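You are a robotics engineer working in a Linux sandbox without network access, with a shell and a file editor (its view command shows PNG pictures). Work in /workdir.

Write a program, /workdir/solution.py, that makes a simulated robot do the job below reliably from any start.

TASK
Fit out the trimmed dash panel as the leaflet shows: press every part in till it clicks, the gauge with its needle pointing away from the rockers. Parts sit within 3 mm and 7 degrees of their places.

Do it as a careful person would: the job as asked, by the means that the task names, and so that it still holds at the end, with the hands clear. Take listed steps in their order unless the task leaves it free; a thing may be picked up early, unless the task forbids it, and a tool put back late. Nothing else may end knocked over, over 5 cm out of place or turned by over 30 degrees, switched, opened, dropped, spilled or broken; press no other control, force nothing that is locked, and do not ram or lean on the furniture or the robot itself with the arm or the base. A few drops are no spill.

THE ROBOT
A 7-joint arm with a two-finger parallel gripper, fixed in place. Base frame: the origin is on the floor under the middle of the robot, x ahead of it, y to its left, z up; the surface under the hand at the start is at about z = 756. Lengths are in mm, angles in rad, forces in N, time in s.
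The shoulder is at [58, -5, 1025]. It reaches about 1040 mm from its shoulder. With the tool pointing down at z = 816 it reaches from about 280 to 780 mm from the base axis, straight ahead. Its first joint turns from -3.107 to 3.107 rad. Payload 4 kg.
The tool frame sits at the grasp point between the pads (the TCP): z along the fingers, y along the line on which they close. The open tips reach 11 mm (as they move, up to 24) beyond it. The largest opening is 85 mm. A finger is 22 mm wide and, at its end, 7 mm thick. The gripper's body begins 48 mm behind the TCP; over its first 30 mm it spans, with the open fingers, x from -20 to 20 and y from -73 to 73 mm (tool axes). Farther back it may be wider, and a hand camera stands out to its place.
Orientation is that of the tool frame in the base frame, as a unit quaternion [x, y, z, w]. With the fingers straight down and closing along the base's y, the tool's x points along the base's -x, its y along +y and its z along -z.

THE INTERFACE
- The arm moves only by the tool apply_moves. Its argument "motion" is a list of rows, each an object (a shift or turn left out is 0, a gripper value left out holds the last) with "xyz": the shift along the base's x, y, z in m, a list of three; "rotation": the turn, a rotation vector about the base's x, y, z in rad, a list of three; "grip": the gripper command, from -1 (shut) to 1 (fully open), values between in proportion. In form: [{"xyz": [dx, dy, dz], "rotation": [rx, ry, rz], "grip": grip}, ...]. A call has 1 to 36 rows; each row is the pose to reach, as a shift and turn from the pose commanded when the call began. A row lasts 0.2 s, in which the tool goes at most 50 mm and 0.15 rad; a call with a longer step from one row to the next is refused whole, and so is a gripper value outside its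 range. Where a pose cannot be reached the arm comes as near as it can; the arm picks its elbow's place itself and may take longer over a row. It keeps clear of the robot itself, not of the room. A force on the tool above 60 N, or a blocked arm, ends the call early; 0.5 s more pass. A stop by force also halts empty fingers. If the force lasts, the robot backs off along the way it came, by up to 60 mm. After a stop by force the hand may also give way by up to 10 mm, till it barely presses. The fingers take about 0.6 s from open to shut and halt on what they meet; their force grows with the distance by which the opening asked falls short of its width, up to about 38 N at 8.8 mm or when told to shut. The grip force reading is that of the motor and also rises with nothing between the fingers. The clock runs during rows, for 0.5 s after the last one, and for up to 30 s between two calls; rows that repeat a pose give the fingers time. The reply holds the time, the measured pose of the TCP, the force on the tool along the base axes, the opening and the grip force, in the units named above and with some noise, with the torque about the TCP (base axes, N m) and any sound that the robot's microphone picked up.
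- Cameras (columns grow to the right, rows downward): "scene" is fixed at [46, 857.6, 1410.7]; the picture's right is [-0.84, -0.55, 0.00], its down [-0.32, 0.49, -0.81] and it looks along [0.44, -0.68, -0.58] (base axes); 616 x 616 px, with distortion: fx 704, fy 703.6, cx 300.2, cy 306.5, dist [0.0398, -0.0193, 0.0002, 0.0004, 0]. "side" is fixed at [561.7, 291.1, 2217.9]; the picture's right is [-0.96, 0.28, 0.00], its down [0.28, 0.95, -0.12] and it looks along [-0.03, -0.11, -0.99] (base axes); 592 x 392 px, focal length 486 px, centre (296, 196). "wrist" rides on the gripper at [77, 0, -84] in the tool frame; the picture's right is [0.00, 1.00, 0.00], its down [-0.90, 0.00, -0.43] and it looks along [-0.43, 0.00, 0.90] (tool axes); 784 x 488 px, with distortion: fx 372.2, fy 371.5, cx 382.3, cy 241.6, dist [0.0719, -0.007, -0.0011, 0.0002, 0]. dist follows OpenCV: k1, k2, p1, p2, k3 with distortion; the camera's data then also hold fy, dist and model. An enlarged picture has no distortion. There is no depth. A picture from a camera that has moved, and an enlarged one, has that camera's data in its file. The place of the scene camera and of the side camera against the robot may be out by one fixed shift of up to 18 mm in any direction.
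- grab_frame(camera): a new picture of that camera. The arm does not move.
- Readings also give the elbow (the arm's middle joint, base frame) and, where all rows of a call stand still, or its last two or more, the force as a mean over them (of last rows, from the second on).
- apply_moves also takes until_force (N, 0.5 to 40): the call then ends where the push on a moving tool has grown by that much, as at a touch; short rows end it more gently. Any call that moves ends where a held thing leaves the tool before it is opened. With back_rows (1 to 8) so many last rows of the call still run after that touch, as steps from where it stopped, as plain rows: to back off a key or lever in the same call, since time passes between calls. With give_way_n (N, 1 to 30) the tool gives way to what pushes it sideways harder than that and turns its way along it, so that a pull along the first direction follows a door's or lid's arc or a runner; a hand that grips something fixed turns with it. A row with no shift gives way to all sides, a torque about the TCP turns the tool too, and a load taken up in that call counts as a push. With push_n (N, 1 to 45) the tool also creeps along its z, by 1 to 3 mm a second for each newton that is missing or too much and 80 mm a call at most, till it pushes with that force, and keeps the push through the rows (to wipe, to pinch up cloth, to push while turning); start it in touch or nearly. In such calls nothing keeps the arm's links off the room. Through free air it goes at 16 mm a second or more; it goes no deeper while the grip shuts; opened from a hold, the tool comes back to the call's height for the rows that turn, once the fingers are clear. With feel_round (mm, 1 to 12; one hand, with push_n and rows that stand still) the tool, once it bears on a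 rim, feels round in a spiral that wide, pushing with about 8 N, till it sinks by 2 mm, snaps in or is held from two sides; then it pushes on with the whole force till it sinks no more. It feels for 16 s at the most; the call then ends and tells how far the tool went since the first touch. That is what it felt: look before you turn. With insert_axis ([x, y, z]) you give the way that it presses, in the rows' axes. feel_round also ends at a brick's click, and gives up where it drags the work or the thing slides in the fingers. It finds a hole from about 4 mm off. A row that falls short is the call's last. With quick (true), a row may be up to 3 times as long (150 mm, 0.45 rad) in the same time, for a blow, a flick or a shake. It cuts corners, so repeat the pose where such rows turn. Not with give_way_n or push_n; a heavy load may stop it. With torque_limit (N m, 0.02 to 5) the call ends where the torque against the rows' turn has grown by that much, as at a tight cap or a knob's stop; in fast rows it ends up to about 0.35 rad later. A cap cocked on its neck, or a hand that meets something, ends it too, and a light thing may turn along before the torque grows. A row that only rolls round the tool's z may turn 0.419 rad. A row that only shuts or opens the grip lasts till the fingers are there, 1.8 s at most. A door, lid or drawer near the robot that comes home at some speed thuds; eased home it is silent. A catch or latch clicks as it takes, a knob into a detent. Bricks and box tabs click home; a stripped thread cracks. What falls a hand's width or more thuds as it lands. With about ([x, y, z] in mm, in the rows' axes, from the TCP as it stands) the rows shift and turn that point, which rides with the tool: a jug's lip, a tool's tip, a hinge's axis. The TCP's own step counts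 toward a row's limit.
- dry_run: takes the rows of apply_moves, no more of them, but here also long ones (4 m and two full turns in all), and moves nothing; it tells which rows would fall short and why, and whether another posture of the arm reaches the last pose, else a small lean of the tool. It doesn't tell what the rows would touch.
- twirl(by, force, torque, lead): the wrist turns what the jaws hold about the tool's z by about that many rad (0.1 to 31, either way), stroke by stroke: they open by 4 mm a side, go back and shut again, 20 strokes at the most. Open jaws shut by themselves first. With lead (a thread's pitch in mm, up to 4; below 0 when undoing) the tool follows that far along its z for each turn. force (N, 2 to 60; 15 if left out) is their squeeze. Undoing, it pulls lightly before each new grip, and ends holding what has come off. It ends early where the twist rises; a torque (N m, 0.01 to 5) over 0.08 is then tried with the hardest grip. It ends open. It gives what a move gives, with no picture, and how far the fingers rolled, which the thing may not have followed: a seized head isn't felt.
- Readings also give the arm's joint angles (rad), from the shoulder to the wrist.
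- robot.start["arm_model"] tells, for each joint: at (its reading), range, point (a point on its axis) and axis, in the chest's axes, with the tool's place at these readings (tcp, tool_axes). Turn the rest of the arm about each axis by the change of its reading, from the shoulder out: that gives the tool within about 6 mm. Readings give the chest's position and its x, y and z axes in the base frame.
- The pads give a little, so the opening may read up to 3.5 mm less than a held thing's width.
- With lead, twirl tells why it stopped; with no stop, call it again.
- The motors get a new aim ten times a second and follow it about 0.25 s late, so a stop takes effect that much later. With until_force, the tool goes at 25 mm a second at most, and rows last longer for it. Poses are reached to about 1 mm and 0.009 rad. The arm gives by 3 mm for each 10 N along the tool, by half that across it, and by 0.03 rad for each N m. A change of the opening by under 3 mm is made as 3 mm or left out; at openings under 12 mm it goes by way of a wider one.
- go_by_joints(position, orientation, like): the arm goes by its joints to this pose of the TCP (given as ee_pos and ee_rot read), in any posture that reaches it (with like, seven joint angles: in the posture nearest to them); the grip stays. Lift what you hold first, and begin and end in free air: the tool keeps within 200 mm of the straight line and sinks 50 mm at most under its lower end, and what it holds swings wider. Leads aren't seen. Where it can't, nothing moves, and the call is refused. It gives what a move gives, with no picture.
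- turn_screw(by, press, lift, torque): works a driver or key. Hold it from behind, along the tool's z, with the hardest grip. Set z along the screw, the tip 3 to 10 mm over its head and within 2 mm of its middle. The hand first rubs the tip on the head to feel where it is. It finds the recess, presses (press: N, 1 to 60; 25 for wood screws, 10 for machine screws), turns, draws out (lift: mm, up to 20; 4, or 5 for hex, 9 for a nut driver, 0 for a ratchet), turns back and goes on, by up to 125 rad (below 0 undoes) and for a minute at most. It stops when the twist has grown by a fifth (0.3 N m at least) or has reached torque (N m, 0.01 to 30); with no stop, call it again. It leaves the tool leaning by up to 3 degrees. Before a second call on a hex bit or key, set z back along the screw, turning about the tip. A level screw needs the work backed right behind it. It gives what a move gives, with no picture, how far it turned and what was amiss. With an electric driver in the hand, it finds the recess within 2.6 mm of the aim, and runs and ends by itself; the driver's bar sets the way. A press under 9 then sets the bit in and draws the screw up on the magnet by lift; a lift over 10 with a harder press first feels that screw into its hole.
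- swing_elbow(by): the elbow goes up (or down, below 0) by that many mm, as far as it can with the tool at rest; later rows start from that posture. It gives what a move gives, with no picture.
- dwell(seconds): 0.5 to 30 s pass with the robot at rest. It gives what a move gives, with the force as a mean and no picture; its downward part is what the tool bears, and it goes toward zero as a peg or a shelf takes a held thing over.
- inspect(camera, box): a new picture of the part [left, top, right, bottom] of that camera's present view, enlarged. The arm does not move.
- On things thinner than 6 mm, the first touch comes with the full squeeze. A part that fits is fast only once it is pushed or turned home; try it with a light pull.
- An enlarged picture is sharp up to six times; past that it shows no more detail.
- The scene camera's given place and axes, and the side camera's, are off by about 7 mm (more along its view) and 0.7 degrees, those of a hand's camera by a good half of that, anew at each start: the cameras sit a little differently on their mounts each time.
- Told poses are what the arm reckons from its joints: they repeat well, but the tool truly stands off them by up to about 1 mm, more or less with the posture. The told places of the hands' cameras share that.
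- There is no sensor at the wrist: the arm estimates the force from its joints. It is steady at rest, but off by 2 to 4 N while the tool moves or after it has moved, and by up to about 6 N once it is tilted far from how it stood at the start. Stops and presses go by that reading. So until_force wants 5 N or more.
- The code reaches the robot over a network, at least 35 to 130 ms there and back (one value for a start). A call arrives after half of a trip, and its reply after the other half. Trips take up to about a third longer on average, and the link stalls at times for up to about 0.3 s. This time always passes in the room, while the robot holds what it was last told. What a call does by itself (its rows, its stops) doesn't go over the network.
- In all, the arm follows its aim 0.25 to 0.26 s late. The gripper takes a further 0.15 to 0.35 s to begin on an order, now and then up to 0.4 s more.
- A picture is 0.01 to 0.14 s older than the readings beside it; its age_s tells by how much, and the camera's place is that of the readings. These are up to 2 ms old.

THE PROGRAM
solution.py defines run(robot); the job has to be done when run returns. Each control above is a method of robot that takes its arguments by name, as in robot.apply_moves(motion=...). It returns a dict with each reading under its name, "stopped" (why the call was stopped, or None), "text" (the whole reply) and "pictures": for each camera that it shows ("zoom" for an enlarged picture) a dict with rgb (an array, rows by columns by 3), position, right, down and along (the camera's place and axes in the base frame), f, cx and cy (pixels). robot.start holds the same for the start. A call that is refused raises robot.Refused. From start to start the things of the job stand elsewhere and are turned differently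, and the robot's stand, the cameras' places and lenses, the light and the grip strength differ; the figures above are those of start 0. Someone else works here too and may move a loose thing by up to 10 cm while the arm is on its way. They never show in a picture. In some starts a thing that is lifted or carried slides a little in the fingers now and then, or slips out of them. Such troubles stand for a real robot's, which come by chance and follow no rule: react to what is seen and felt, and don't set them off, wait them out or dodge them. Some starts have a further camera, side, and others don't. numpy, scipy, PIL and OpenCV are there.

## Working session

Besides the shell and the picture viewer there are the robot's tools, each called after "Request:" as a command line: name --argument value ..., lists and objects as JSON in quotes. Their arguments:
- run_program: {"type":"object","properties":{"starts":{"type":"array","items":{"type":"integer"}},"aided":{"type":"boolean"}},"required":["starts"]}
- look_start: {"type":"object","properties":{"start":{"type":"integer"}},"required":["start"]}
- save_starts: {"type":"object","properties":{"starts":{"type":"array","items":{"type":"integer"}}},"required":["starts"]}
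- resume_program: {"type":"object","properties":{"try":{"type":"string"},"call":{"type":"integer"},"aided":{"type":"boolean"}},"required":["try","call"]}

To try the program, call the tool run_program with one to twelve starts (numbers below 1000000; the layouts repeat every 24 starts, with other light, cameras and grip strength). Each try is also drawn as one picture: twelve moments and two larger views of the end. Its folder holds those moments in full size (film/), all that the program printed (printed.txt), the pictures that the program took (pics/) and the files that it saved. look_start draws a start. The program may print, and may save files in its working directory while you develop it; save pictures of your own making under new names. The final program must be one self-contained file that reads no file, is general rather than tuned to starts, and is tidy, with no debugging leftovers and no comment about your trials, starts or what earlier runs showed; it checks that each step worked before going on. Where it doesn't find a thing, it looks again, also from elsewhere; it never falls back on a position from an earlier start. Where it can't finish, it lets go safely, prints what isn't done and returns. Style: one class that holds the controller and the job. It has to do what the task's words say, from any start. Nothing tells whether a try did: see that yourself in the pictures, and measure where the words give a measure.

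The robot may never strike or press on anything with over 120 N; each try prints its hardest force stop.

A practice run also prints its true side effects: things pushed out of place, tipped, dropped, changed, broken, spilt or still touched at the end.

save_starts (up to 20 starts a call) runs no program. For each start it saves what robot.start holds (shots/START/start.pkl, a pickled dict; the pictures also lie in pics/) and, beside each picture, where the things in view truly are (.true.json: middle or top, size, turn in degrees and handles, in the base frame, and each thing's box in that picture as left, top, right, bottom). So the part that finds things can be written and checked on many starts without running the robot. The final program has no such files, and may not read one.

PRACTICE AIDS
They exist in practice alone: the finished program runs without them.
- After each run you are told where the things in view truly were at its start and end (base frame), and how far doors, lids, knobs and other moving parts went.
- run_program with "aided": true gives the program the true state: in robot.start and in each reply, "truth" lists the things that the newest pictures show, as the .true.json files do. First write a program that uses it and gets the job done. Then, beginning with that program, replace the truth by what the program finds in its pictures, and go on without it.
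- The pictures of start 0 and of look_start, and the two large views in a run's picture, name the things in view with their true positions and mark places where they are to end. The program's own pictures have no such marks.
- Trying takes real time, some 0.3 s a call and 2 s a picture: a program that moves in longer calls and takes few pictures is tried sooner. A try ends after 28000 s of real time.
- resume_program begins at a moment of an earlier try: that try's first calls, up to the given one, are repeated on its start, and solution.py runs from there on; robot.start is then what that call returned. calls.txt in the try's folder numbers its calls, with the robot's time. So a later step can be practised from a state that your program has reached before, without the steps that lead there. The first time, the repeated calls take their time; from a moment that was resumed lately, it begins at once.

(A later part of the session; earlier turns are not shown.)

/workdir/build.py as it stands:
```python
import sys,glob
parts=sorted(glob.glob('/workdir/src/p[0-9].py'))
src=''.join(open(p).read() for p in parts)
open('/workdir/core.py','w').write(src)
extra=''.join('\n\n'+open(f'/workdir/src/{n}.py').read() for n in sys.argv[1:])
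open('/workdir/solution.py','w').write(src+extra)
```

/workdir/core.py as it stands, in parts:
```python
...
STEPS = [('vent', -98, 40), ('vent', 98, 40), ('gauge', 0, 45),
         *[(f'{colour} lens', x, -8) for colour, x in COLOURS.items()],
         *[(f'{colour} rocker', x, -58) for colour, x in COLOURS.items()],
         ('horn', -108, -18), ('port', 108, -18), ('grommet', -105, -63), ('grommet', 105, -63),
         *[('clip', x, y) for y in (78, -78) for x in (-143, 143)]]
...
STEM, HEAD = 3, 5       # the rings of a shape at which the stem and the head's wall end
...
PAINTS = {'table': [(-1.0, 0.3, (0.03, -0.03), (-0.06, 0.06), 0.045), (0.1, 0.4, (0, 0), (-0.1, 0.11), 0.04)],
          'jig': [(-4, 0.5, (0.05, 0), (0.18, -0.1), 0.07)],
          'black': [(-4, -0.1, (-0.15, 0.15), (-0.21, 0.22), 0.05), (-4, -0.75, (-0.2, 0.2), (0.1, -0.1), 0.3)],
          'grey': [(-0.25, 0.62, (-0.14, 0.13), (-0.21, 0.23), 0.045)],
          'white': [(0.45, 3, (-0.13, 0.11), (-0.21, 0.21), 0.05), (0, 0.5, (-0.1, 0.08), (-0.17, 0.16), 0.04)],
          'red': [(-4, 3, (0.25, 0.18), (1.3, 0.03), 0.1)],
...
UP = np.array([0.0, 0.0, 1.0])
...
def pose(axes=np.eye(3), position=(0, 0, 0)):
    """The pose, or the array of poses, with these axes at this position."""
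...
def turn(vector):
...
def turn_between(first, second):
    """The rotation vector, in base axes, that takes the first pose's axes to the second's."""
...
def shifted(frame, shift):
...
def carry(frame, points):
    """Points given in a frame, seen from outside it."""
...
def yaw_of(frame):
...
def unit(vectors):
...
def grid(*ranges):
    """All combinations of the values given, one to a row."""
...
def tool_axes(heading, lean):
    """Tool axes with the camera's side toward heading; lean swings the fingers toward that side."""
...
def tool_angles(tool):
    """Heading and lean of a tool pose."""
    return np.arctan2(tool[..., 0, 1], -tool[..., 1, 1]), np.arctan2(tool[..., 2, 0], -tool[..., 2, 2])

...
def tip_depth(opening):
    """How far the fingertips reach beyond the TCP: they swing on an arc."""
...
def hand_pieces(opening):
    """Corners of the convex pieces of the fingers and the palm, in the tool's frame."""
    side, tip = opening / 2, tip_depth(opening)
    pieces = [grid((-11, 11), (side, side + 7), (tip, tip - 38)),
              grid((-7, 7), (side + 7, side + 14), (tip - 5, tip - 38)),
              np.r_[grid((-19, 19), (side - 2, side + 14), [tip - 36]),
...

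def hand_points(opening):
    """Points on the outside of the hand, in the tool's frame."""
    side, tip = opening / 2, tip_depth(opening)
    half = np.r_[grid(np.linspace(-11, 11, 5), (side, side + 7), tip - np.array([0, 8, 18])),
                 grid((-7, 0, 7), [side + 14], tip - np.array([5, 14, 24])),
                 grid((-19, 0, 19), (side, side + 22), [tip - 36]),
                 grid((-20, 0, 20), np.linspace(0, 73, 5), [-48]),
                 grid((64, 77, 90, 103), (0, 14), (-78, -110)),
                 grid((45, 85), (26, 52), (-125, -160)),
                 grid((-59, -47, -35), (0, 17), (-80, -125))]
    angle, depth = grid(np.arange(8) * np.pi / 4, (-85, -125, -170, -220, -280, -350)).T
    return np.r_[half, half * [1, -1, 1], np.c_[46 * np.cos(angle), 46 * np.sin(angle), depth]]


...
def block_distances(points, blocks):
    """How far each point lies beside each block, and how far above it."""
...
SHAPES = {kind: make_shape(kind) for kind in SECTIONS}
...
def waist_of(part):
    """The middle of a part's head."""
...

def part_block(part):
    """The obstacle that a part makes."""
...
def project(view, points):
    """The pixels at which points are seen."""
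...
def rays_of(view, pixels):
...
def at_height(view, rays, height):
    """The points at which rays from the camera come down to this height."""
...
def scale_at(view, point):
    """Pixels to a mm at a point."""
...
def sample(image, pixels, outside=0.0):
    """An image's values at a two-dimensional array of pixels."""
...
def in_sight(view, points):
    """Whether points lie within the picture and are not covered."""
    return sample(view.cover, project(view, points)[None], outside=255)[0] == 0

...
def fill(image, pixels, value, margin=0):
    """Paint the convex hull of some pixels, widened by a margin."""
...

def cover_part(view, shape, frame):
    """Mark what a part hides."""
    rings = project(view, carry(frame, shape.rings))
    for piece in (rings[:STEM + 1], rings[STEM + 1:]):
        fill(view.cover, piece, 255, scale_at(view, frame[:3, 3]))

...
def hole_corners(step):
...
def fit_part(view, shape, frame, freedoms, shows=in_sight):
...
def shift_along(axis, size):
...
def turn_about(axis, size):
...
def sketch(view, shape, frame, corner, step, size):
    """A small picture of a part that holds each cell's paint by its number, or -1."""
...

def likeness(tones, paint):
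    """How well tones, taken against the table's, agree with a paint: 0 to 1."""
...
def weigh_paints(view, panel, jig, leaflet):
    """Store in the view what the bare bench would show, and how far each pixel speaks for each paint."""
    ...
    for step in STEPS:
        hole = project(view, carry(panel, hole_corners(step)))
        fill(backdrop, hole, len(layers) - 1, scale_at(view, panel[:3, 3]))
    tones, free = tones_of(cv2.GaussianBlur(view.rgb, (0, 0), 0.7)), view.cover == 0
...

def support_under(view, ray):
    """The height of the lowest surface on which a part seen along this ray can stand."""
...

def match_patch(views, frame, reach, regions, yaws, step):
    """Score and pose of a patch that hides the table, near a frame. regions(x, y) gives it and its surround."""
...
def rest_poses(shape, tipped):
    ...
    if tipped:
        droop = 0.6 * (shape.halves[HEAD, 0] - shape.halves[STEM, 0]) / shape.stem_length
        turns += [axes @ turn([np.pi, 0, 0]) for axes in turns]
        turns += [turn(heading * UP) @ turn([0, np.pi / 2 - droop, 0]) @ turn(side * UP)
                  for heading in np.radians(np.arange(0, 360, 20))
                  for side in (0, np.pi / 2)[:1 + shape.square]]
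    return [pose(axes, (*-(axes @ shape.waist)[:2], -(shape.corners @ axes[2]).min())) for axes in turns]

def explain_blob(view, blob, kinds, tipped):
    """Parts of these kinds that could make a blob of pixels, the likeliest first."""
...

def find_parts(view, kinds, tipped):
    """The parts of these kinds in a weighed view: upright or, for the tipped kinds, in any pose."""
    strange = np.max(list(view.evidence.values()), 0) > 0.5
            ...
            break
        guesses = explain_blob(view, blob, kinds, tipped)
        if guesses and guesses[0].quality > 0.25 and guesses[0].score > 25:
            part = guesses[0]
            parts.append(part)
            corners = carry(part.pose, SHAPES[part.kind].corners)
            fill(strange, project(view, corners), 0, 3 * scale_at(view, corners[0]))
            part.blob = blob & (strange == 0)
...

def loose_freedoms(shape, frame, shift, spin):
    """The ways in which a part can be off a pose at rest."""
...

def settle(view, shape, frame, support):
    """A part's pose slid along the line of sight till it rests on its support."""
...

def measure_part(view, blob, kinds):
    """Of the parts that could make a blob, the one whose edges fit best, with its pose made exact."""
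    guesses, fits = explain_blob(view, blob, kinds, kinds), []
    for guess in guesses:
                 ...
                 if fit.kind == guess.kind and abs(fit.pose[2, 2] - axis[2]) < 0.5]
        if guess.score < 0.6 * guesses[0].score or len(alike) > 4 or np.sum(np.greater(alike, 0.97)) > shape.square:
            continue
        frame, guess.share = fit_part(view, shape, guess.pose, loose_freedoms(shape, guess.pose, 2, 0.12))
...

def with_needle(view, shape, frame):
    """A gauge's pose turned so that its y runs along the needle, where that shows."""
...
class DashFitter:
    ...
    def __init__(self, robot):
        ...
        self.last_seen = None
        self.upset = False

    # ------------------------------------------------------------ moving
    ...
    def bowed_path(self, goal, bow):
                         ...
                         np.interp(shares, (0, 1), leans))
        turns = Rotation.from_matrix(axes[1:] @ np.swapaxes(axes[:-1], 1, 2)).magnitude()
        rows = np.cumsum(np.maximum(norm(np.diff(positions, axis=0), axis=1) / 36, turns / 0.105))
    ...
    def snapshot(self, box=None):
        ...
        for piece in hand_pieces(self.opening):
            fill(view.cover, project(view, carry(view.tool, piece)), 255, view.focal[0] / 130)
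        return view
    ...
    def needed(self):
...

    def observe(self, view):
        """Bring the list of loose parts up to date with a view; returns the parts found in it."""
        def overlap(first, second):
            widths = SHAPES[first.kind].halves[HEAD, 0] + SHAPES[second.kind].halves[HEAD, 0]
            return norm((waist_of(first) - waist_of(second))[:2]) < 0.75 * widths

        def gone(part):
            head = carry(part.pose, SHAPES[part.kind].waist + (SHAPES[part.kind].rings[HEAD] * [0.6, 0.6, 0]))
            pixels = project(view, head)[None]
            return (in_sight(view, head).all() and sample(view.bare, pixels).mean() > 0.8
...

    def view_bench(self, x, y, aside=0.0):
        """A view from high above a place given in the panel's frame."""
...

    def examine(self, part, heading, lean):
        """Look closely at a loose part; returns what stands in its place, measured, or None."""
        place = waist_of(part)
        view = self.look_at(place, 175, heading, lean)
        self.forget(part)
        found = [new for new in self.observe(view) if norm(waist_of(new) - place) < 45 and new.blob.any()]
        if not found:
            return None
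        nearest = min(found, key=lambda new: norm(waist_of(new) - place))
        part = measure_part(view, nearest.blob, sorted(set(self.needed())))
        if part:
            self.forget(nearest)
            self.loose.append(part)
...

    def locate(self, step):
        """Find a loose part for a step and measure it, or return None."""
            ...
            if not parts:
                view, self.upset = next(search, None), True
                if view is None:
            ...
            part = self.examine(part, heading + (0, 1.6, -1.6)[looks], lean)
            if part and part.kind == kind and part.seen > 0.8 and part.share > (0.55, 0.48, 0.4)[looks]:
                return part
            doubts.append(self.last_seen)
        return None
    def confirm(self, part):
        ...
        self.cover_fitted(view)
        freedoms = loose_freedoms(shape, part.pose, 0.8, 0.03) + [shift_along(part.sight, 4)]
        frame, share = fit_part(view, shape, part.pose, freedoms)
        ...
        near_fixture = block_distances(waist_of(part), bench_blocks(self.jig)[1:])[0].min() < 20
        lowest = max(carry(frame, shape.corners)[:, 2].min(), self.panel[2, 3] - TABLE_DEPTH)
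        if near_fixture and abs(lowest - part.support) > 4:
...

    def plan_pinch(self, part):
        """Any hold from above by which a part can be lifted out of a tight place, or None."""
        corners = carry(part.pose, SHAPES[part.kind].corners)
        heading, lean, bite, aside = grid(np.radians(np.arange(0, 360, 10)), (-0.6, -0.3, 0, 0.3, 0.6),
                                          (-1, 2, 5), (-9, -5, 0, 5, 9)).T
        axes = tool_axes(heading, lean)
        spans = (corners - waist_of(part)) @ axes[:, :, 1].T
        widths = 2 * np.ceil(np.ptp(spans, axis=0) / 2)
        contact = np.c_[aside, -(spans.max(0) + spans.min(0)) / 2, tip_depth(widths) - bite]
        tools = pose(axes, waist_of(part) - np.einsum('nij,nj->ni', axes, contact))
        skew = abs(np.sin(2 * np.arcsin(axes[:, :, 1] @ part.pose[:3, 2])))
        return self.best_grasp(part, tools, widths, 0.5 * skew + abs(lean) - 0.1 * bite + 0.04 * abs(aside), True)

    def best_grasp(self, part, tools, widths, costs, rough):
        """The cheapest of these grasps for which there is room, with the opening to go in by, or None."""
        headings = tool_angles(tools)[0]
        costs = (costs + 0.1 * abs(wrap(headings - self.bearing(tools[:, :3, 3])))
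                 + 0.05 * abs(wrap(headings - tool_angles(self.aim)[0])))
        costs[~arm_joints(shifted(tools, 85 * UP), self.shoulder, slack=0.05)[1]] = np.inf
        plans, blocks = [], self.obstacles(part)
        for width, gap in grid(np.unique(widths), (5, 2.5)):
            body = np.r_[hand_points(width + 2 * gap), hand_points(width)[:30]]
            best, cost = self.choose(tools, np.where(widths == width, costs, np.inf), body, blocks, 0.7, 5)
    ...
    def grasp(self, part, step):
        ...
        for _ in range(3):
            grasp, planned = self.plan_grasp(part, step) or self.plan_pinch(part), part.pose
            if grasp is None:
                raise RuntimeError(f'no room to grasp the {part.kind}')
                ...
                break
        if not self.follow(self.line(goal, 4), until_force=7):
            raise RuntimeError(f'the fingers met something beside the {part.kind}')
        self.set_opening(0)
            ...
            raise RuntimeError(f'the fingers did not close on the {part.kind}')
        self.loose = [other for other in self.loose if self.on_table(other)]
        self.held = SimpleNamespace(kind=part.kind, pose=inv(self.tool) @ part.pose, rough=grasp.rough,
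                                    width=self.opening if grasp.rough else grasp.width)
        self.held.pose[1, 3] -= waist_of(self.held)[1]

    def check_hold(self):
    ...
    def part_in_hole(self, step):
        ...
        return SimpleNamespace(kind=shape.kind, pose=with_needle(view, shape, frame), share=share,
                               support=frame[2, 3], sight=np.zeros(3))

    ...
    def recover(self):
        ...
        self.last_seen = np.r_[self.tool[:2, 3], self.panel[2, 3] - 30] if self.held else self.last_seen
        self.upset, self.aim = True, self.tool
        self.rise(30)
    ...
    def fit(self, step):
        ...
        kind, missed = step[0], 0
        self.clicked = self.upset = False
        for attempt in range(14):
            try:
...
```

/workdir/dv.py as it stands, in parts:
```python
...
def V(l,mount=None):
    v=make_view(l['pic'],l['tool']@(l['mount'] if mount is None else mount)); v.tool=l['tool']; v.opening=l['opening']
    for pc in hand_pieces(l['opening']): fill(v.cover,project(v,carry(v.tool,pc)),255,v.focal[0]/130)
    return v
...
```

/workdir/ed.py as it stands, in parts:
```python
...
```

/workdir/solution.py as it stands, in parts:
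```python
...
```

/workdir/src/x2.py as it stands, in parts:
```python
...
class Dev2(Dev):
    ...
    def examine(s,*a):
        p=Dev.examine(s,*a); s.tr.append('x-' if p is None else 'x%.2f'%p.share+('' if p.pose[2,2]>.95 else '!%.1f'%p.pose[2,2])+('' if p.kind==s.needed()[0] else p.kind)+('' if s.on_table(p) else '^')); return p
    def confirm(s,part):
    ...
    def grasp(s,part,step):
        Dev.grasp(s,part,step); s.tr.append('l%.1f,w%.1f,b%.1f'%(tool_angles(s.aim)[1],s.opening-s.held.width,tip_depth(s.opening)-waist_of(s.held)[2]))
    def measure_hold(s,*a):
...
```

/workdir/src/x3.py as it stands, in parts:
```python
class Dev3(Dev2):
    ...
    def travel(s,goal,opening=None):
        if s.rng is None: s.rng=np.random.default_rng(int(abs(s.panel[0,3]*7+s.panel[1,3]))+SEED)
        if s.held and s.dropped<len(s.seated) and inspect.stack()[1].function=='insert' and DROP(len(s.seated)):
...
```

```bash
cd /workdir && cat > e1.py <<'E'
from ed import *
# hand model
sub('p1','''                 grid((-19, 0, 19), (side, side + 22), [tip - 36]),
                 grid((-20, 0, 20), np.linspace(0, 73, 5), [-48]),
''','''                 grid((-19, 0, 19), side + np.array([0, 11, 22]), [tip - 36]),
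                 *(grid((-11, 11), [y], [z]) for y, z in outer_link),
                 grid((-20, 0, 20), np.linspace(0, side + 28, 5), [-48]),
''')
sub('p1','''    side, tip = opening / 2, tip_depth(opening)
    half = np.r_''','''    side, tip = opening / 2, tip_depth(opening)
    outer_link = np.linspace((side + 33, tip - 42), (64 + 0.25 * side, -60 - 0.55 * side), 5)
    half = np.vstack(''')
between('p1','    half = np.vstack(','    angle, depth','''    half = np.vstack([
        grid(np.linspace(-11, 11, 5), (side, side + 7), tip - np.array([0, 8, 18])),
        grid((-7, 0, 7), [side + 14], tip - np.array([5, 14, 24])),
        grid((-19, 0, 19), side + np.array([0, 11, 22]), [tip - 36]),
        *(grid((-11, 11), [y], [z]) for y, z in outer_link),
        grid((-20, 0, 20), np.linspace(0, side + 28, 5), [-48]),
        grid((64, 77, 90, 103), (0, 14), (-78, -110)),
        grid((45, 65, 85), (26, 39, 52), (-125, -160)),
        grid((-59, -47, -35), (0, 17), (-80, -125))])
''')
sub('p1','''def hand_points(opening):''','''def pad_points(opening):
    """Points on the ends of both pads, in the tool's frame."""
    side, depths = opening / 2, tip_depth(opening) - np.array([0, 8, 18])
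    return grid(np.linspace(-11, 11, 5), (-side - 7, -side, side, side + 7), depths)


def hand_points(opening):''')
sub('p1','''        grid(np.linspace(-11, 11, 5), (side, side + 7), tip - np.array([0, 8, 18])),
''','')
sub('p1','''    angle, depth = grid(np.arange(8) * np.pi / 4, (-85, -125, -170, -220, -280, -350)).T
    return np.r_[half, half * [1, -1, 1], np.c_[46 * np.cos(angle), 46 * np.sin(angle), depth]]''','''    angle, depth = grid(np.arange(8) * np.pi / 4, (-85, -125, -170, -220, -280, -350)).T
    wrist = np.c_[46 * np.cos(angle), 46 * np.sin(angle), depth]
    return np.r_[pad_points(opening), half, half * [1, -1, 1], wrist]''')
s=open('src/p6.py').read()
import re
s=re.sub(r'hand_points\(([\w.]+)\)\[:30\]',r'pad_points(\1)',s); open('src/p6.py','w').write(s)

# painting solids
sub('p2','''def cover_part(view, shape, frame):
    """Mark what a part hides."""
    rings = project(view, carry(frame, shape.rings))
    for piece in (rings[:STEM + 1], rings[STEM + 1:]):
        fill(view.cover, piece, 255, scale_at(view, frame[:3, 3]))''','''def fill_solid(image, view, corners, value, margin):
    """Paint where a convex solid, a margin larger, lies in a view, unless it is behind the camera."""
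    corners = corners.reshape(-1, 3)
    if carry(inv(view.camera), corners)[:, 2].min() > 5:
        fill(image, project(view, corners), value, margin * scale_at(view, corners.mean(0)))


def cover_part(view, shape, frame):
    """Mark what a part hides."""
    for rings in np.split(carry(frame, shape.rings), [STEM + 1]):
        fill_solid(view.cover, view, rings, 255, 1)''')
sub('p3','''        hole = project(view, carry(panel, hole_corners(step)))
        fill(backdrop, hole, len(layers) - 1, scale_at(view, panel[:3, 3]))''','''        fill_solid(backdrop, view, carry(panel, hole_corners(step)), len(layers) - 1, 1)''')
sub('p3','''            corners = carry(part.pose, SHAPES[part.kind].corners)
            fill(strange, project(view, corners), 0, 3 * scale_at(view, corners[0]))''','''            fill_solid(strange, view, carry(part.pose, SHAPES[part.kind].corners), 0, 3)''')
sub('p5','fill(view.cover, project(view, carry(view.tool, piece)), 255, view.focal[0] / 130)','fill_solid(view.cover, view, carry(view.tool, piece), 255, 0.7)')
sub('dv.py','fill(v.cover,project(v,carry(v.tool,pc)),255,v.focal[0]/130)','fill_solid(v.cover,v,carry(v.tool,pc),255,.7)')
sub('p2','''    return sample(view.cover, project(view, points)[None], outside=255)[0] == 0''','''    ahead = carry(inv(view.camera), points)[:, 2] > 5
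    return ahead & (sample(view.cover, project(view, points)[None], outside=255)[0] == 0)''')

# rest poses and measuring
sub('p3','''        droop = 0.6 * (shape.halves[HEAD, 0] - shape.halves[STEM, 0]) / shape.stem_length
''','''        slope = np.arctan2(shape.halves[HEAD, 0] - shape.halves[STEM, 0], shape.stem_length - 1)
''')
sub('p3','''                  for side in (0, np.pi / 2)[:1 + shape.square]]''','''                  for droop, side in ((slope, 0), (slope, np.pi / 2) if shape.square else (0, 0))]''')
sub('p3','def measure_part(view, blob, kinds):','def measure_part(view, blob, kinds, tipped):')
sub('p3','explain_blob(view, blob, kinds, kinds), []','explain_blob(view, blob, kinds, tipped), []')
sub('p3','''        if guess.score < 0.6 * guesses[0].score or len(alike) > 4 or np.sum(np.greater(alike, 0.97)) > shape.square:
            continue''','''        repeats = np.sum(np.greater(alike, 0.985))
        if guess.score < 0.6 * guesses[0].score or len(alike) > 11 or repeats > shape.square:
            continue''')

# remembering parts
between('p6','    def observe(self, view):','    def view_bench','''    def remember(self, new):
        """List a part that was seen, unless a known part accounts better for what is in its place."""
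        rivals = [old for old in self.loose if overlap(old, new)]
        better = [old for old in rivals
                  if (new.seen <= min(old.seen, 0.9) if old.kind == new.kind else old.score > new.score)]
        self.loose = [old for old in self.loose if not overlap(old, new)] + better
        if not better or new.kind in self.astray and all(old.kind != new.kind for old in better):
            self.loose.append(new)

    def observe(self, view):
        """Bring the list of loose parts up to date with a view; returns the parts found in it."""
        self.cover_fitted(view)
        weigh_paints(view, self.panel, self.jig, self.leaflet)
        self.loose = [part for part in self.loose if not has_gone(view, part)]
        found = [part for part in find_parts(view, sorted(set(self.needed())), self.astray)
                 if part.seen > 0.4 and (self.on_table(part) or part.kind in self.astray)]
        for part in found:
            self.remember(part)
        return found

''')
sub('p3','''def loose_freedoms(''','''def has_gone(view, part):
    """Whether a weighed view shows the bare bench where a part was."""
    shape = SHAPES[part.kind]
    head = carry(part.pose, shape.waist + shape.rings[HEAD] * [0.6, 0.6, 0])
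    pixels = project(view, head)[None]
    return (in_sight(view, head).all() and sample(view.bare, pixels).mean() > 0.8
            and sample(view.support, pixels).max() < part.support + 20)


def loose_freedoms(''')
sub('p1','''def part_block(part):''','''def overlap(first, second):
    """Whether two parts would stand in each other's place."""
    widths = SHAPES[first.kind].halves[HEAD, 0] + SHAPES[second.kind].halves[HEAD, 0]
    return norm((waist_of(first) - waist_of(second))[:2]) < 0.75 * widths


def part_block(part):''')
between('p6','    def examine(','    def locate','''    def examine(self, part, heading, lean):
        """Look closely at a loose part; returns what stands in its place, measured, or None."""
        place = waist_of(part)
        view = self.look_at(place, 175, heading, lean)
        self.forget(part)
        found = [new for new in self.observe(view) if norm(waist_of(new) - place) < 45 and new.blob.any()]
        if not found:
            return None
        nearest = min(found, key=lambda new: norm(waist_of(new) - place))
        return measure_part(view, nearest.blob, sorted(set(self.needed())), [part.kind])

''')
sub('p6','view, self.upset = next(search, None), True','view, self.astray = next(search, None), [kind]')
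sub('p6','''            if part and part.kind == kind and part.seen > 0.8 and part.share > (0.55, 0.48, 0.4)[looks]:
                return part
''','''            if part and part.seen > 0.8 and part.share > (0.55, 0.48, 0.4)[looks]:
                self.loose = [other for other in self.loose if not overlap(other, part)] + [part]
                if part.kind == kind:
                    return part
''')
sub('p6','self.upset, self.aim = True, self.tool','self.astray, self.aim = self.needed()[:1], self.tool')
sub('p6','self.clicked = self.upset = False','self.clicked, self.astray, self.failed = False, [], []')
sub('p6','range(14)','range(20)')
sub('p5','''        self.upset = False
''','''        self.astray = []
        self.failed = []
''')

# grasps that have failed, and pinches with a cant
sub('p6','''            grasp, planned = self.plan_grasp(part, step) or self.plan_pinch(part), part.pose
''','''            failures = sum(norm(tool[:3, 3] - waist_of(part)) < 45 for tool in self.failed)
            grasp = failures % 4 < 2 and self.plan_grasp(part, step) or self.plan_pinch(part)
            planned = part.pose
''')
sub('p6','''        if not self.follow(self.line(goal, 4), until_force=7):
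''','''        self.failed.append(goal)
        if not self.follow(self.line(goal, 4), until_force=7):
''')
sub('p6','''        self.loose = [other for other in self.loose if self.on_table(other)]
''','''        self.loose, self.failed = [other for other in self.loose if self.on_table(other)], []
''')
sub('p6','''        plans, blocks = [], self.obstacles(part)
''','''        for tool in self.failed:
            alike = norm(turn_between(tool, tools), axis=1) < 0.35
            costs[alike & (norm(tools[:, :3, 3] - tool[:3, 3], axis=1) < 20)] += 3
        plans, blocks = [], self.obstacles(part)
''')
between('p6','    def plan_pinch','    def best_grasp','''    def plan_pinch(self, part):
        """Any hold by which a part can be lifted out of a tight place, or None."""
        heading, lean, cant = grid(np.radians(np.arange(0, 360, 15)), np.arange(-3, 4) * 0.25,
                                   (-0.5, -0.25, 0, 0.25, 0.5)).T
        axes = tool_axes(heading, lean) @ turn(np.outer(cant, (1, 0, 0)))
        corners = carry(part.pose, SHAPES[part.kind].corners) @ axes
        contacts = []
        for reach in (corners[..., 1], -corners[..., 1]):
            outermost = reach > reach.max(1, keepdims=True) - 0.3
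            contacts.append(np.einsum('nc,nck->nk', outermost, corners) / outermost.sum(1, keepdims=True))
        middle, span = np.mean(contacts, 0), abs(contacts[0] - contacts[1])
        number, bite, aside = grid(range(len(axes)), (0, 2.5, 5), (-9, -5, 0, 5, 9)).T
        number = number.astype(int)
        axes, middle, span = axes[number], middle[number], span[number]
        widths = 2 * np.ceil(span[:, 1] / 2)
        offsets = np.c_[aside, 0 * aside, tip_depth(widths) - span[:, 2] / 2 - bite]
        tools = pose(axes, np.einsum('nij,nj->ni', axes, middle - offsets))
        skew = np.hypot(span[:, 0], span[:, 2]) / widths
        costs = 2 * skew + abs(lean[number]) + abs(cant[number]) - 0.12 * bite + 0.04 * abs(aside)
        return self.best_grasp(part, tools, widths, np.where(abs(aside) + span[:, 0] / 2 < 11, costs, np.inf), True)

''')
sub('p5','''        turns = Rotation.from_matrix(axes[1:] @''','''        cants = turn_between(np.eye(4), np.swapaxes(axes[[0, -1]], 1, 2) @ ends[:, :3, :3])
        axes = axes @ turn(np.linspace(*cants, len(shares)))
        turns = Rotation.from_matrix(axes[1:] @''')
sub('p1','''    return np.arctan2(tool[..., 0, 1], -tool[..., 1, 1]), np.arctan2(tool[..., 2, 0], -tool[..., 2, 2])''','''    lean = np.arctan2(tool[..., 2, 0], -tool[..., 2, 2])
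    ahead = np.cos(lean)[..., None] * tool[..., :3, 0] + np.sin(lean)[..., None] * tool[..., :3, 2]
    return np.arctan2(ahead[..., 1], ahead[..., 0]), lean''')
sub('rp.py',"seen=1,","seen=1,score=300,")
E
python e1.py && python build.py && cat > p6.py <<'E'
from rp import *
for run,c in (('013_start2',355),('014_start10',116),('014_start9',316),('014_start9',90),('014_start9',103)):
    L=load(run); i=vat(L,c); l=L['views'][i]; f=state(L,i); step=STEPS[len(f.seated)]; f.astray=[step[0]]; v=V(l); t=time.time()
    p=min(f.observe(v),key=lambda q:norm(project(v,waist_of(q))-(382,190))); t1=time.time(); m=measure_part(v,p.blob,sorted(set(f.needed())),f.astray); t2=time.time()
    f.loose=[o for o in f.loose if not overlap(o,m)]+[m]
    print(run,m.kind,round(m.share,2),carry(inv(f.panel),waist_of(m)),f.panel[:3,:3].T@m.pose[:3,2],round(t1-t,1),round(t2-t1,1))
    for plan in (lambda:f.plan_grasp(m,step),lambda:f.plan_pinch(m)):
        t=time.time(); g=plan()
        print('   ',g and (np.array(tool_angles(g.tool))-[yaw_of(f.panel),0],g.tool[2,1].round(2),carry(inv(g.tool),waist_of(m)),g.width,g.opening),round(time.time()-t,1), g and f.route(shifted(g.tool,40*UP),g.opening) is not None)
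E
python p6.py | sed 's/np.float64//g; s/array//g'
```

```text
013_start2 grommet 0.75 [-364.85  -86.07  -35.77] [0.74 0.59 0.32] 0.3 0.6
    None 0.2 None
    (([1.57, 0.  ]), (0.0), ([-1.63,  1.99, 15.49]), (28.0), (38.0)) 1.1 True
014_start10 gauge 0.68 [328.91 262.08 -23.9 ] [0. 0. 1.] 0.7 0.2
    None 0.4 None
    None 0.7 None
014_start9 yellow lens 0.7 [215.95  74.68 -40.48] [-0.66  0.72  0.22] 0.6 0.2
    (([ 2.32, -0.4 ]), (0.0), ([ 0.  , -0.  , 22.89]), (18.0), (23.0)) 0.0 True
    (([1.04, 0.  ]), (0.0), ([ 1.04, -4.1 , 20.31]), (28.0), (38.0)) 0.4 True
014_start9 vent 0.87 [ 509.06 -107.36  -20.78] [-0.88  0.38  0.3 ] 0.8 1.8
    (([-0.41,  1.  ]), (0.0), ([ 0.  ,  0.  , 11.03]), (58.0), (68.0)) 0.0 True
    (([-0.27,  0.  ]), (0.0), ([-0.  ,  0.  , 13.16]), (60.0), (70.0)) 0.5 True
014_start9 vent 0.75 [ 509.42 -107.97  -20.81] [-0.88  0.37  0.3 ] 0.5 2.0
    (([-0.4,  1. ]), (0.0), ([ 0.  ,  0.  , 11.03]), (58.0), (68.0)) 0.0 True
    (([-0.27,  0.  ]), (0.0), ([ 0.  , -0.  , 13.15]), (60.0), (70.0)) 0.7 True
```

```bash
cd /workdir && cat > e1.py <<'E'
from ed import *
sub('p6','''        corners = carry(part.pose, SHAPES[part.kind].corners) @ axes
''','''        corners = carry(part.pose, SHAPES[part.kind].corners)
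        corners = corners[corners[:, 2] > corners[:, 2].min() + 0.3 * np.ptp(corners[:, 2])] @ axes
''')
E
python e1.py && python build.py && python p6.py | sed 's/np.float64//g; s/array//g' | head -6; cat > p7.py <<'E'
from rp import *
L=load('014_start10'); f=state(L,vat(L,116)); P=inv(f.panel); b=np.array(f.leaflet); print(b, carry(P,b[:,:3]), np.degrees(b[0,3]-yaw_of(f.panel)))
g=[p for p in f.loose if p.kind=='gauge'][0]; print(block_distances(waist_of(g),b), carry(P,f.shoulder))
E
python p7.py
```

```text
013_start2 grommet 0.75 [-364.85  -86.07  -35.77] [0.74 0.59 0.32] 0.3 0.7
    None 0.3 None
    (([1.57, 0.  ]), (0.0), ([-1.63,  1.99, 15.49]), (28.0), (38.0)) 1.3 True
014_start10 gauge 0.68 [328.91 262.08 -23.9 ] [0. 0. 1.] 0.7 0.3
    None 0.5 None
    (([0.01, 0.  ]), (-0.48), ([ 0. , -0. , 11.4]), (50.0), (60.0)) 0.7 False
[[696.43 378.66 869.59  -0.74 220.5   75.     0.     1.72]
 [798.03 489.02 869.59  -0.74 220.5   75.     0.    -1.72]] [[ 72.07 264.9   79.  ]
 [ 64.22 414.69  79.  ]] 3.0000000000000044
(array([35.59, 95.56], dtype=float32), array([ -39.89, -193.23], dtype=float32)) [-102.2  -454.92  234.31]
```

```bash
cd /workdir && python build.py dev x2 x3
```

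```text
(no output)
```

Request:
run_program --starts '[9,10]' --aided true

```text
start 9: the program ran to its end; ended at 330 s after 169 calls; force stops 0; side effects: none; picture: runs/016_start9/film.png
truly, at the start (base frame, mm): round air vent middle [792.0, 381.0, 754.0], turned 32.0 degrees; round air vent middle [605.0, 350.0, 754.0], turned -150.0 degrees; round gauge middle [380.0, -306.0, 755.0], turned 73.0 degrees; orange horn button middle [827.0, -253.0, 754.0], turned -102.0 degrees; white accessory port middle [650.0, -400.0, 753.0], turned 31.0 degrees; cable grommet middle [677.0, 511.0, 749.0], turned 41.0 degrees; cable grommet middle [387.0, 421.0, 749.0], turned 64.0 degrees; white push clip middle [512.0, 331.0, 751.0], turned -147.0 degrees; white push clip middle [485.0, 552.0, 751.0], turned 124.0 degrees; white push clip middle [585.0, 475.0, 751.0], turned 112.0 degrees; white push clip middle [395.0, 17.0, 751.0], turned 42.0 degrees; red pilot lens middle [693.0, -463.0, 753.0], turned -30.0 degrees; red rocker middle [368.0, -192.0, 755.0], turned 157.0 degrees; yellow pilot lens middle [523.0, -386.0, 753.0], turned 76.0 degrees; yellow rocker middle [718.0, -217.0, 755.0], turned 172.0 degrees; green pilot lens middle [701.0, -31.0, 753.0], turned 106.0 degrees
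truly, at the end (base frame, mm): round air vent middle [598.0, 189.0, 810.0], turned 6.0 degrees; round air vent middle [586.0, 148.0, 786.0], turned -149.0 degrees; round gauge middle [380.0, -306.0, 755.0], turned 73.0 degrees; orange horn button middle [827.0, -253.0, 754.0], turned -102.0 degrees; white accessory port middle [650.0, -400.0, 753.0], turned 31.0 degrees; cable grommet middle [677.0, 511.0, 749.0], turned 41.0 degrees; cable grommet middle [387.0, 421.0, 749.0], turned 64.0 degrees; white push clip middle [512.0, 331.0, 751.0], turned -147.0 degrees; white push clip middle [485.0, 552.0, 751.0], turned 124.0 degrees; white push clip middle [585.0, 475.0, 751.0], turned 112.0 degrees; white push clip middle [395.0, 17.0, 751.0], turned 42.0 degrees; red pilot lens middle [693.0, -463.0, 753.0], turned -30.0 degrees; red rocker middle [368.0, -192.0, 755.0], turned 157.0 degrees; yellow pilot lens middle [523.0, -386.0, 753.0], turned 76.0 degrees; yellow rocker middle [718.0, -217.0, 755.0], turned 172.0 degrees; green pilot lens middle [701.0, -31.0, 753.0], turned 106.0 degrees
> vent #23 53s x0.94 DROP R#33[dropped] H- S x0.93 snap@24
> vent #56 226s x0.82!-1.0 R#63[must be grasped anew] DOWN#64 H- S x0.84!0.3 DROP R#83[dropped] H- S x0.64^ x0.54^ x- S S S x0.50^ S S S S S S S S S S S S S S S S S S S S S S S S S S S S S S S S S
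Stopped, as no vent was found.
Not fitted: vent, gauge, red lens, yellow lens, green lens, blue lens, red rocker, yellow rocker, green rocker, blue rocker, horn, port, grommet, grommet, clip, clip, clip, clip.
cpu 49.6 calls 169 t 330.2 feels 0

start 10: the program ran to its end; ended at 557 s after 350 calls; force stops 0; side effects: none; picture: runs/016_start10/film.png
truly, at the start (base frame, mm): round air vent middle [215.0, 631.0, 754.0], turned -54.0 degrees; round air vent middle [465.0, 557.0, 754.0], turned -156.0 degrees; round gauge middle [892.0, 178.0, 755.0], turned -32.0 degrees; orange horn button middle [692.0, 206.0, 754.0], turned 168.0 degrees; white accessory port middle [693.0, -117.0, 753.0], turned 129.0 degrees; cable grommet middle [136.0, 330.0, 749.0], turned -18.0 degrees; cable grommet middle [303.0, 410.0, 749.0], turned 123.0 degrees; white push clip middle [136.0, 441.0, 751.0], turned 104.0 degrees; white push clip middle [418.0, 495.0, 751.0], turned 89.0 degrees; white push clip middle [276.0, 184.0, 751.0], turned 153.0 degrees; white push clip middle [66.0, 379.0, 751.0], turned 0.0 degrees; red pilot lens middle [467.0, 17.0, 753.0], turned -160.0 degrees; red rocker middle [646.0, -196.0, 755.0], turned 147.0 degrees; yellow pilot lens middle [872.0, -23.0, 753.0], turned -163.0 degrees; yellow rocker middle [793.0, 107.0, 755.0], turned -137.0 degrees; green pilot lens middle [351.0, 116.0, 753.0], turned -69.0 degrees
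truly, at the end (base frame, mm): round air vent middle [415.0, 342.0, 786.0], turned -54.0 degrees; round air vent middle [554.0, 203.0, 786.0], turned -115.0 degrees; round gauge middle [488.0, 276.0, 784.0], turned -44.0 degrees; orange horn button middle [692.0, 206.0, 754.0], turned 168.0 degrees; white accessory port middle [693.0, -117.0, 753.0], turned 129.0 degrees; cable grommet middle [136.0, 330.0, 749.0], turned -18.0 degrees; cable grommet middle [303.0, 410.0, 749.0], turned 123.0 degrees; white push clip middle [136.0, 441.0, 751.0], turned 104.0 degrees; white push clip middle [336.0, 448.0, 747.0], turned 110.0 degrees; white push clip middle [276.0, 184.0, 751.0], turned 153.0 degrees; white push clip middle [66.0, 379.0, 751.0], turned 0.0 degrees; red pilot lens middle [410.0, 279.0, 789.0], turned -124.0 degrees; red rocker middle [646.0, -196.0, 755.0], turned 147.0 degrees; yellow pilot lens middle [437.0, 252.0, 789.0], turned 145.0 degrees; yellow rocker middle [793.0, 107.0, 755.0], turned -137.0 degrees; green pilot lens middle [407.0, 169.0, 803.0], turned -77.0 degrees
> vent #23 53s x0.89 DROP R#32[dropped] H- S x0.93 snap@26
> vent #55 47s x0.92 DROP R#65[dropped] H- S x0.92 snap@25
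> red lens #120 71s x0.67 DROP R#129[dropped] H- S x0.66!-0.1 R#141[must be grasped anew] DOWN#142 H- S x0.74 snap@21
> yellow lens #168 51s x0.64 DROP R#178[dropped] H- S x0.75!-0.1 snap@21
> green lens #201 239s x0.67 DROP R#211[dropped] H- S x- x0.60^ R#220[no room to grasp] H- S x0.59^ R#227[no room to grasp] H- S x0.59^ R#234[no room to grasp] H- S x0.59^ R#241[no room to grasp] H- S x0.56^ R#248[no room to grasp] H- S x0.57^ R#255[no room to grasp] H- S x0.58^ R#262[no room to grasp] H- S x0.58^ R#269[no room to grasp] H- S x0.59^ R#278[is no longer where it was] H- S x0.60^ R#285[no room to grasp] H- S x0.60^ R#292[no room to grasp] H- S x0.57^ R#299[no room to grasp] H- S x0.58^ R#306[no room to grasp] H- S x0.59^ R#313[no room to grasp] H- S x0.58^ R#320[no room to grasp] H- S x0.60^ R#327[no room to grasp] H- S x0.57^ R#334[no room to grasp] H- S x0.58^ R#341[no room to grasp] H- S x0.58^ R#348[no room to grasp]
Stopped, as the green lens could not be fitted.
Not fitted: green lens, blue lens, red rocker, yellow rocker, green rocker, blue rocker, horn, port, grommet, grommet, clip, clip, clip, clip.
cpu 130.9 calls 350 t 557.0 feels 0
```

```bash
cd /workdir && python sh.py 016_start9 88,90,92,94 z; cp tmp/a.png tmp/b.png; python sh.py 016_start10 216,218,220,278 z; python -c "
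import cv2,numpy as np
cv2.imwrite('/workdir/tmp/a.png',np.vstack([cv2.imread('/workdir/tmp/b.png'),cv2.imread('/workdir/tmp/a.png')]))"; cat > p8.py <<'E'
from rp import *
L=load('016_start10'); i=vat(L,220); f=state(L,i+1); P=inv(f.panel)
print([(p.kind,carry(P,waist_of(p)).round().tolist(),round(p.pose[2,2],1)) for p in f.loose if norm(carry(P,waist_of(p))[:2])<220])
print(carry(P,np.array([407,169,803.])))
E
python p8.py
```

```text
[('clip', [-137.0, -4.0, -33.0], np.float64(1.0)), ('port', [-99.0, 51.0, -28.0], np.float64(1.0)), ('clip', [-84.0, -169.0, -33.0], np.float64(1.0)), ('green lens', [16.0, -96.0, -7.0], np.float64(1.0))]
[ 19.45 -88.6   12.41]
```

View /workdir/tmp/a.png

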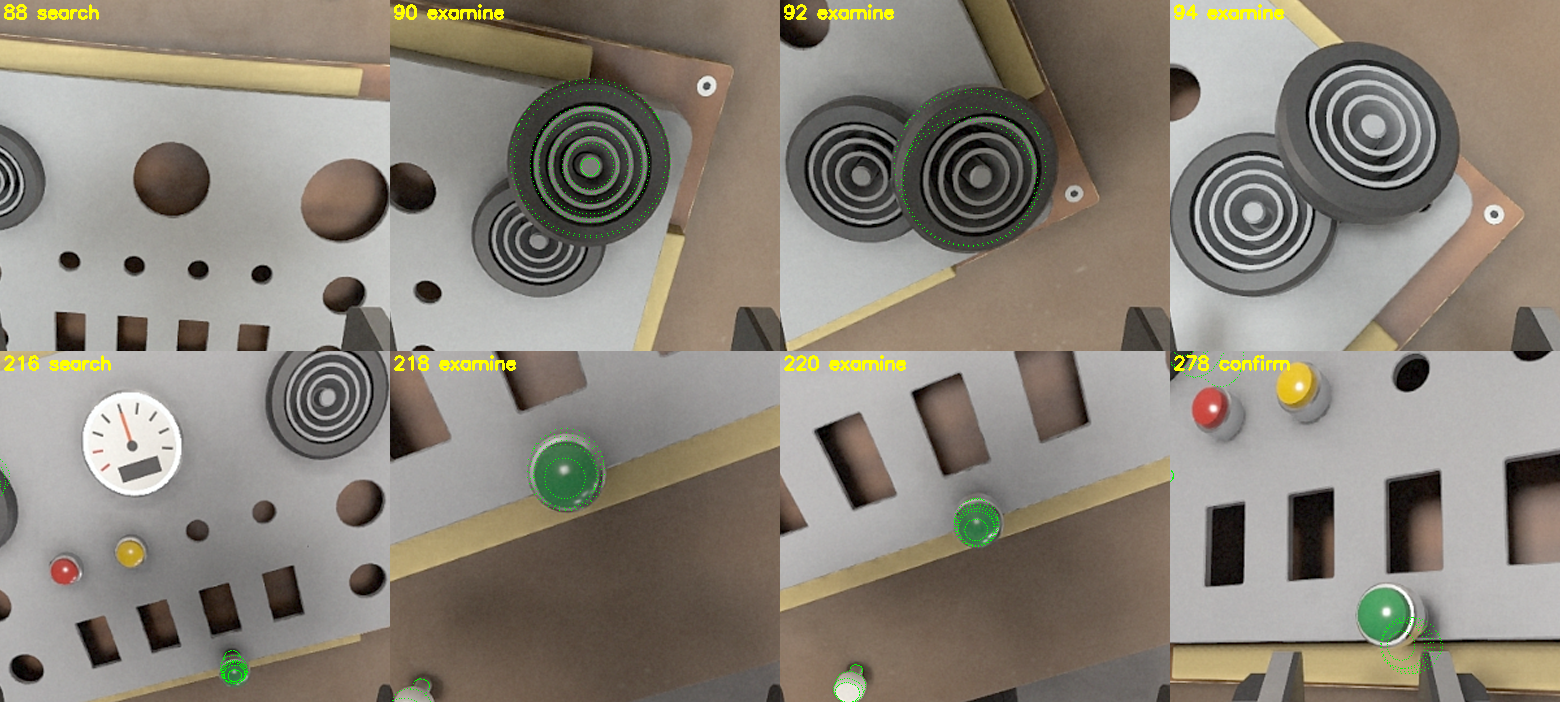

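```bash
cd /workdir && cat > e1.py <<'E'
from ed import *
between('p3','def support_under','def match_patch','''def supports_under(view, ray):
    """The heights, lowest first, of the surfaces on which a part seen along this ray can stand."""
    tops, heights = np.array(view.bench)[:, 2], []
    for height in np.unique(tops):
        sight = at_height(view, ray, height + np.arange(16, 70, 3)[:, None])
        beside, above = block_distances(sight, view.bench)
        if tops[beside[0] < 0].max(initial=0) == height and np.maximum(beside, above).min() > 0:
            heights.append(height)
    return heights


''')
between('p3','def explain_blob','def find_parts','''def explain_blob(view, blob, kinds, astray):
    """Parts that could make a blob of pixels, the likeliest first.

    Most kinds stand upright on the lowest surface there; those that are astray may rest anyhow, on any.
    """
    rows, columns = np.nonzero(blob)
    middle = np.array([columns.mean(), rows.mean()])
    ray = rays_of(view, middle)
    supports = supports_under(view, ray)
    if not supports:
        return []
    scale = scale_at(view, at_height(view, ray, supports[0] + 18))
    step = max(1.0, 1.2 * scale)
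    half, cell_area = int((max(np.ptp(rows), np.ptp(columns)) / 2 + 30 * scale) / step), (step / scale) ** 2
    pixels = middle + step * np.dstack(np.meshgrid(*[np.arange(-half, half + 1)] * 2))
    evidence = {paint: sample(image, pixels) for paint, image in view.evidence.items()}
    free = (sample(view.cover, pixels, 255) == 0).astype(np.float32)
    near = cv2.dilate(sample(blob.astype(np.uint8), pixels), np.ones((9, 9))) > 0
    shown = {paint for paint, image in evidence.items() if np.sum(image[near] > 0.4) * cell_area > 12}

    def match(shape, rest, support):
        frame = shifted(rest, (*at_height(view, ray, support + 18)[:2], support))
        waist = carry(frame, shape.waist)
        reach = int(1.35 * norm(shape.corners - shape.waist, axis=1).max() * scale_at(view, waist) / step)
        image = sketch(view, shape, frame, project(view, waist) - reach * step, step, 2 * reach + 1)
        masks = {paint: (image == number).astype(np.float32) for number, paint in enumerate(PAINTS)
                 if paint in evidence and paint in shape.paints}
        scores = near * sum(overlay(evidence[paint], mask) for paint, mask in masks.items())
        best, area = np.unravel_index(scores.argmax(), scores.shape), sum(masks.values())
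        seen, odds = overlay(free, area)[best], 0.93 ** (int(rest[2, 2] < 0.9) + int(support > supports[0]))
        return SimpleNamespace(
            kind=shape.kind, support=support, perched=False, score=scores[best] * cell_area * odds,
            quality=scores[best] / max(seen, 1), seen=seen / max(area.sum(), 1),
            pose=shifted(frame, at_height(view, rays_of(view, pixels[best]), waist[2]) - waist))

    guesses = []
    for kind in kinds:
        shape = SHAPES[kind]
        for rest in rest_poses(shape, kind in astray):
            if shape.paints[-2] in shown or rest[2, 2] < -0.9 and shown & set(shape.paints[:HEAD]):
                guesses += [match(shape, rest, support) for support in supports[:None if kind in astray else 1]]
    return sorted(guesses, key=lambda guess: -guess.score)


''')
sub('p3','''def likeness(''','''def overlay(image, mask):
    """The sum of an image under a mask, for each place of the mask."""
    return cv2.filter2D(image, -1, mask, borderType=cv2.BORDER_CONSTANT)


def likeness(''')
sub('p3','''def find_parts(view, kinds, tipped):
    """The parts of these kinds in a weighed view: upright or, for the tipped kinds, in any pose."""''','''def find_parts(view, kinds, astray):
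    """The parts of these kinds in a weighed view."""''')
sub('p3','guesses = explain_blob(view, blob, kinds, tipped)\n','guesses = explain_blob(view, blob, kinds, astray)\n')
between('p3','def loose_freedoms','def settle','''def loose_freedoms(shape, frame, shift, spin, perched=False):
    """The ways in which a part can be off a pose at rest: on a level surface, or perched anyhow."""
    if perched:
        return [shift_along(axis, shift) for axis in np.eye(3)] + [turn_about(axis, spin) for axis in np.eye(3)]
    axis = frame[:3, 2]
    freedoms = [shift_along((1, 0, 0), shift), shift_along((0, 1, 0), shift), shift_along(UP, 0.3)]
    if abs(axis[2]) < 0.9:
        return freedoms + [turn_about(UP, 1.4 * spin), turn_about(unit(np.cross(UP, axis)), spin)]
    return freedoms + [turn_about(UP, spin)] * shape.square


''')
between('p3','def measure_part','def with_needle','''def measure_part(view, blob, kinds, sought, may_perch):
    """Of the parts that could make a blob, the one whose edges fit best, with its pose made exact."""
    guesses, fits = explain_blob(view, blob, kinds, [sought]), []
    for guess in guesses:
        shape, axis = SHAPES[guess.kind], guess.pose[:3, 2]
        alike = [fit.pose[:3, 2] @ axis for fit in fits if abs(fit.pose[2, 2] - axis[2]) < 0.6
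                 and (fit.kind, fit.support) == (guess.kind, guess.support)]
        repeats = np.sum(np.greater(alike, 0.985))
        if guess.score < 0.6 * guesses[0].score or len(alike) > 11 or repeats > shape.square:
            continue
        frame, guess.share = fit_part(view, shape, guess.pose, loose_freedoms(shape, guess.pose, 2, 0.12))
        guess.pose = settle(view, shape, frame, guess.support)
        guess.sight = unit(carry(frame, shape.waist) - view.camera[:3, 3])
        guess.merit = guess.share + 0.5 * guess.score / guesses[0].score + 0.05 * (axis[2] > 0.9)
        fits.append(guess)
    for fit in sorted(fits, key=lambda fit: -fit.merit)[:4 * may_perch]:
        shape = SHAPES[fit.kind]
        freedoms = loose_freedoms(shape, fit.pose, 1.5, 0.17, perched=True) + [shift_along(fit.sight, 7)]
        frame, share = fit_part(view, shape, fit.pose, freedoms)
        if share > fit.share + 0.1:
            fit.merit += share - fit.share - 0.1
            fit.pose, fit.share, fit.perched = frame, share, True
    part = max(fits, key=lambda fit: fit.merit, default=None)
    if part:
        part.pose = with_needle(view, SHAPES[part.kind], part.pose)
    return part


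''')
sub('p6','sorted(set(self.needed())), [part.kind])','sorted(set(self.needed())), part.kind, bool(self.astray))')
sub('p6','if part and part.seen > 0.8 and part.share','if part and part.seen > (0.8, 0.65, 0.5)[looks] and part.share')
sub('p6','loose_freedoms(shape, part.pose, 0.8, 0.03) +','loose_freedoms(shape, part.pose, 0.8, 0.03, part.perched) +')
between('p6','''        lowest = max(carry(frame''','    # ----','''        if near_fixture and abs(carry(frame, shape.corners)[:, 2].min() - part.support) > 4:
            part.perched = True
        part.pose = frame if part.perched else settle(view, shape, frame, part.support)

''')
sub('p6','''support=frame[2, 3], sight=np.zeros(3))''','''support=frame[2, 3], perched=False, sight=np.zeros(3))''')
sub('p6','''        self.held.pose[1, 3] -= waist_of(self.held)[1]
''','''        self.held.pose = squeezed(self.held)
''')
sub('p1','''def overlap(first''','''def squeezed(held):
    """A held part's pose in the tool's frame once the pads have squared it and brought it to the middle."""
    closing = held.pose[1, :3] * [1, 1, 0]
    if SHAPES[held.kind].square:
        closing = closing * (abs(closing) == abs(closing).max())
    axes = turn(np.cross(held.pose[:3, :3] @ unit(closing), (0, 1, 0)) * (not held.rough)) @ held.pose[:3, :3]
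    return pose(axes, waist_of(held) * [1, 0, 1] - axes @ SHAPES[held.kind].waist)


def overlap(first''')
sub('src/x2.py',"('' if s.on_table(p) else '^')","('' if s.on_table(p) else '^')+'P'*p.perched")
sub('src/x2.py',"s.tr.append('l%.1f","s.tr.append('PINCH'*s.held.rough+'l%.1f")
sub('src/x3.py',"int(abs(s.panel[0,3]*7+s.panel[1,3]))+SEED","int(abs(s.robot.start['pictures']['wrist']['f']*10))+SEED")
E
python e1.py && python build.py && cat > p6.py <<'E'
from rp import *
from g1 import *
for run,c in (('016_start9',90),('016_start9',92),('016_start9',94),('016_start10',218),('016_start10',220),('013_start2',355),('013_start2',323),('013_start2',311),('014_start10',116),('014_start9',316),('014_start9',90),('014_start9',103)):
    L=load(run); i=vat(L,c); l=L['views'][i]; f=state(L,i); f.loose=[p for p in f.loose if p.kind!=f.needed()[0]]; step=STEPS[len(f.seated)]; f.astray=[step[0]]; v=V(l); t=time.time()
    p=min(f.observe(v),key=lambda q:norm(project(v,waist_of(q))-(382,190))); t1=time.time(); m=measure_part(v,p.blob,sorted(set(f.needed())),step[0],True); t2=time.time()
    f.loose=[o for o in f.loose if not overlap(o,m)]+[m]; cen=carry(m.pose,UP*SHAPES[m.kind].height/2)
    T=min(l['truth'],key=lambda t:norm(t['centre']-cen))
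    print(run,c,m.kind,round(m.share,2),'seen %.2f'%m.seen,m.perched,'err',cen-T['centre'],'tilt %.0f'%np.degrees(np.arccos(m.pose[2,2])),T['tilt'],round(t1-t,1),round(t2-t1,1),bool(f.plan_grasp(m,step)),bool(f.plan_pinch(m)))
E
python p6.py | sed 's/np.float64//g; s/array//g'
```

```text
016_start9 90 vent 0.91 seen 0.76 True err [0.81 0.41 0.2 ] tilt 16 18 0.5 1.8 True True
016_start9 92 vent 0.91 seen 0.75 True err [0.58 0.16 0.72] tilt 18 18 0.5 2.3 True TrueTraceback (most recent call last):
  File "/workdir/p6.py", line 5, in <module>
    p=min(f.observe(v),key=lambda q:norm(project(v,waist_of(q))-(382,190))); t1=time.time(); m=measure_part(v,p.blob,sorted(set(f.needed())),step[0],True); t2=time.time()
ValueError: min() iterable argument is empty
```

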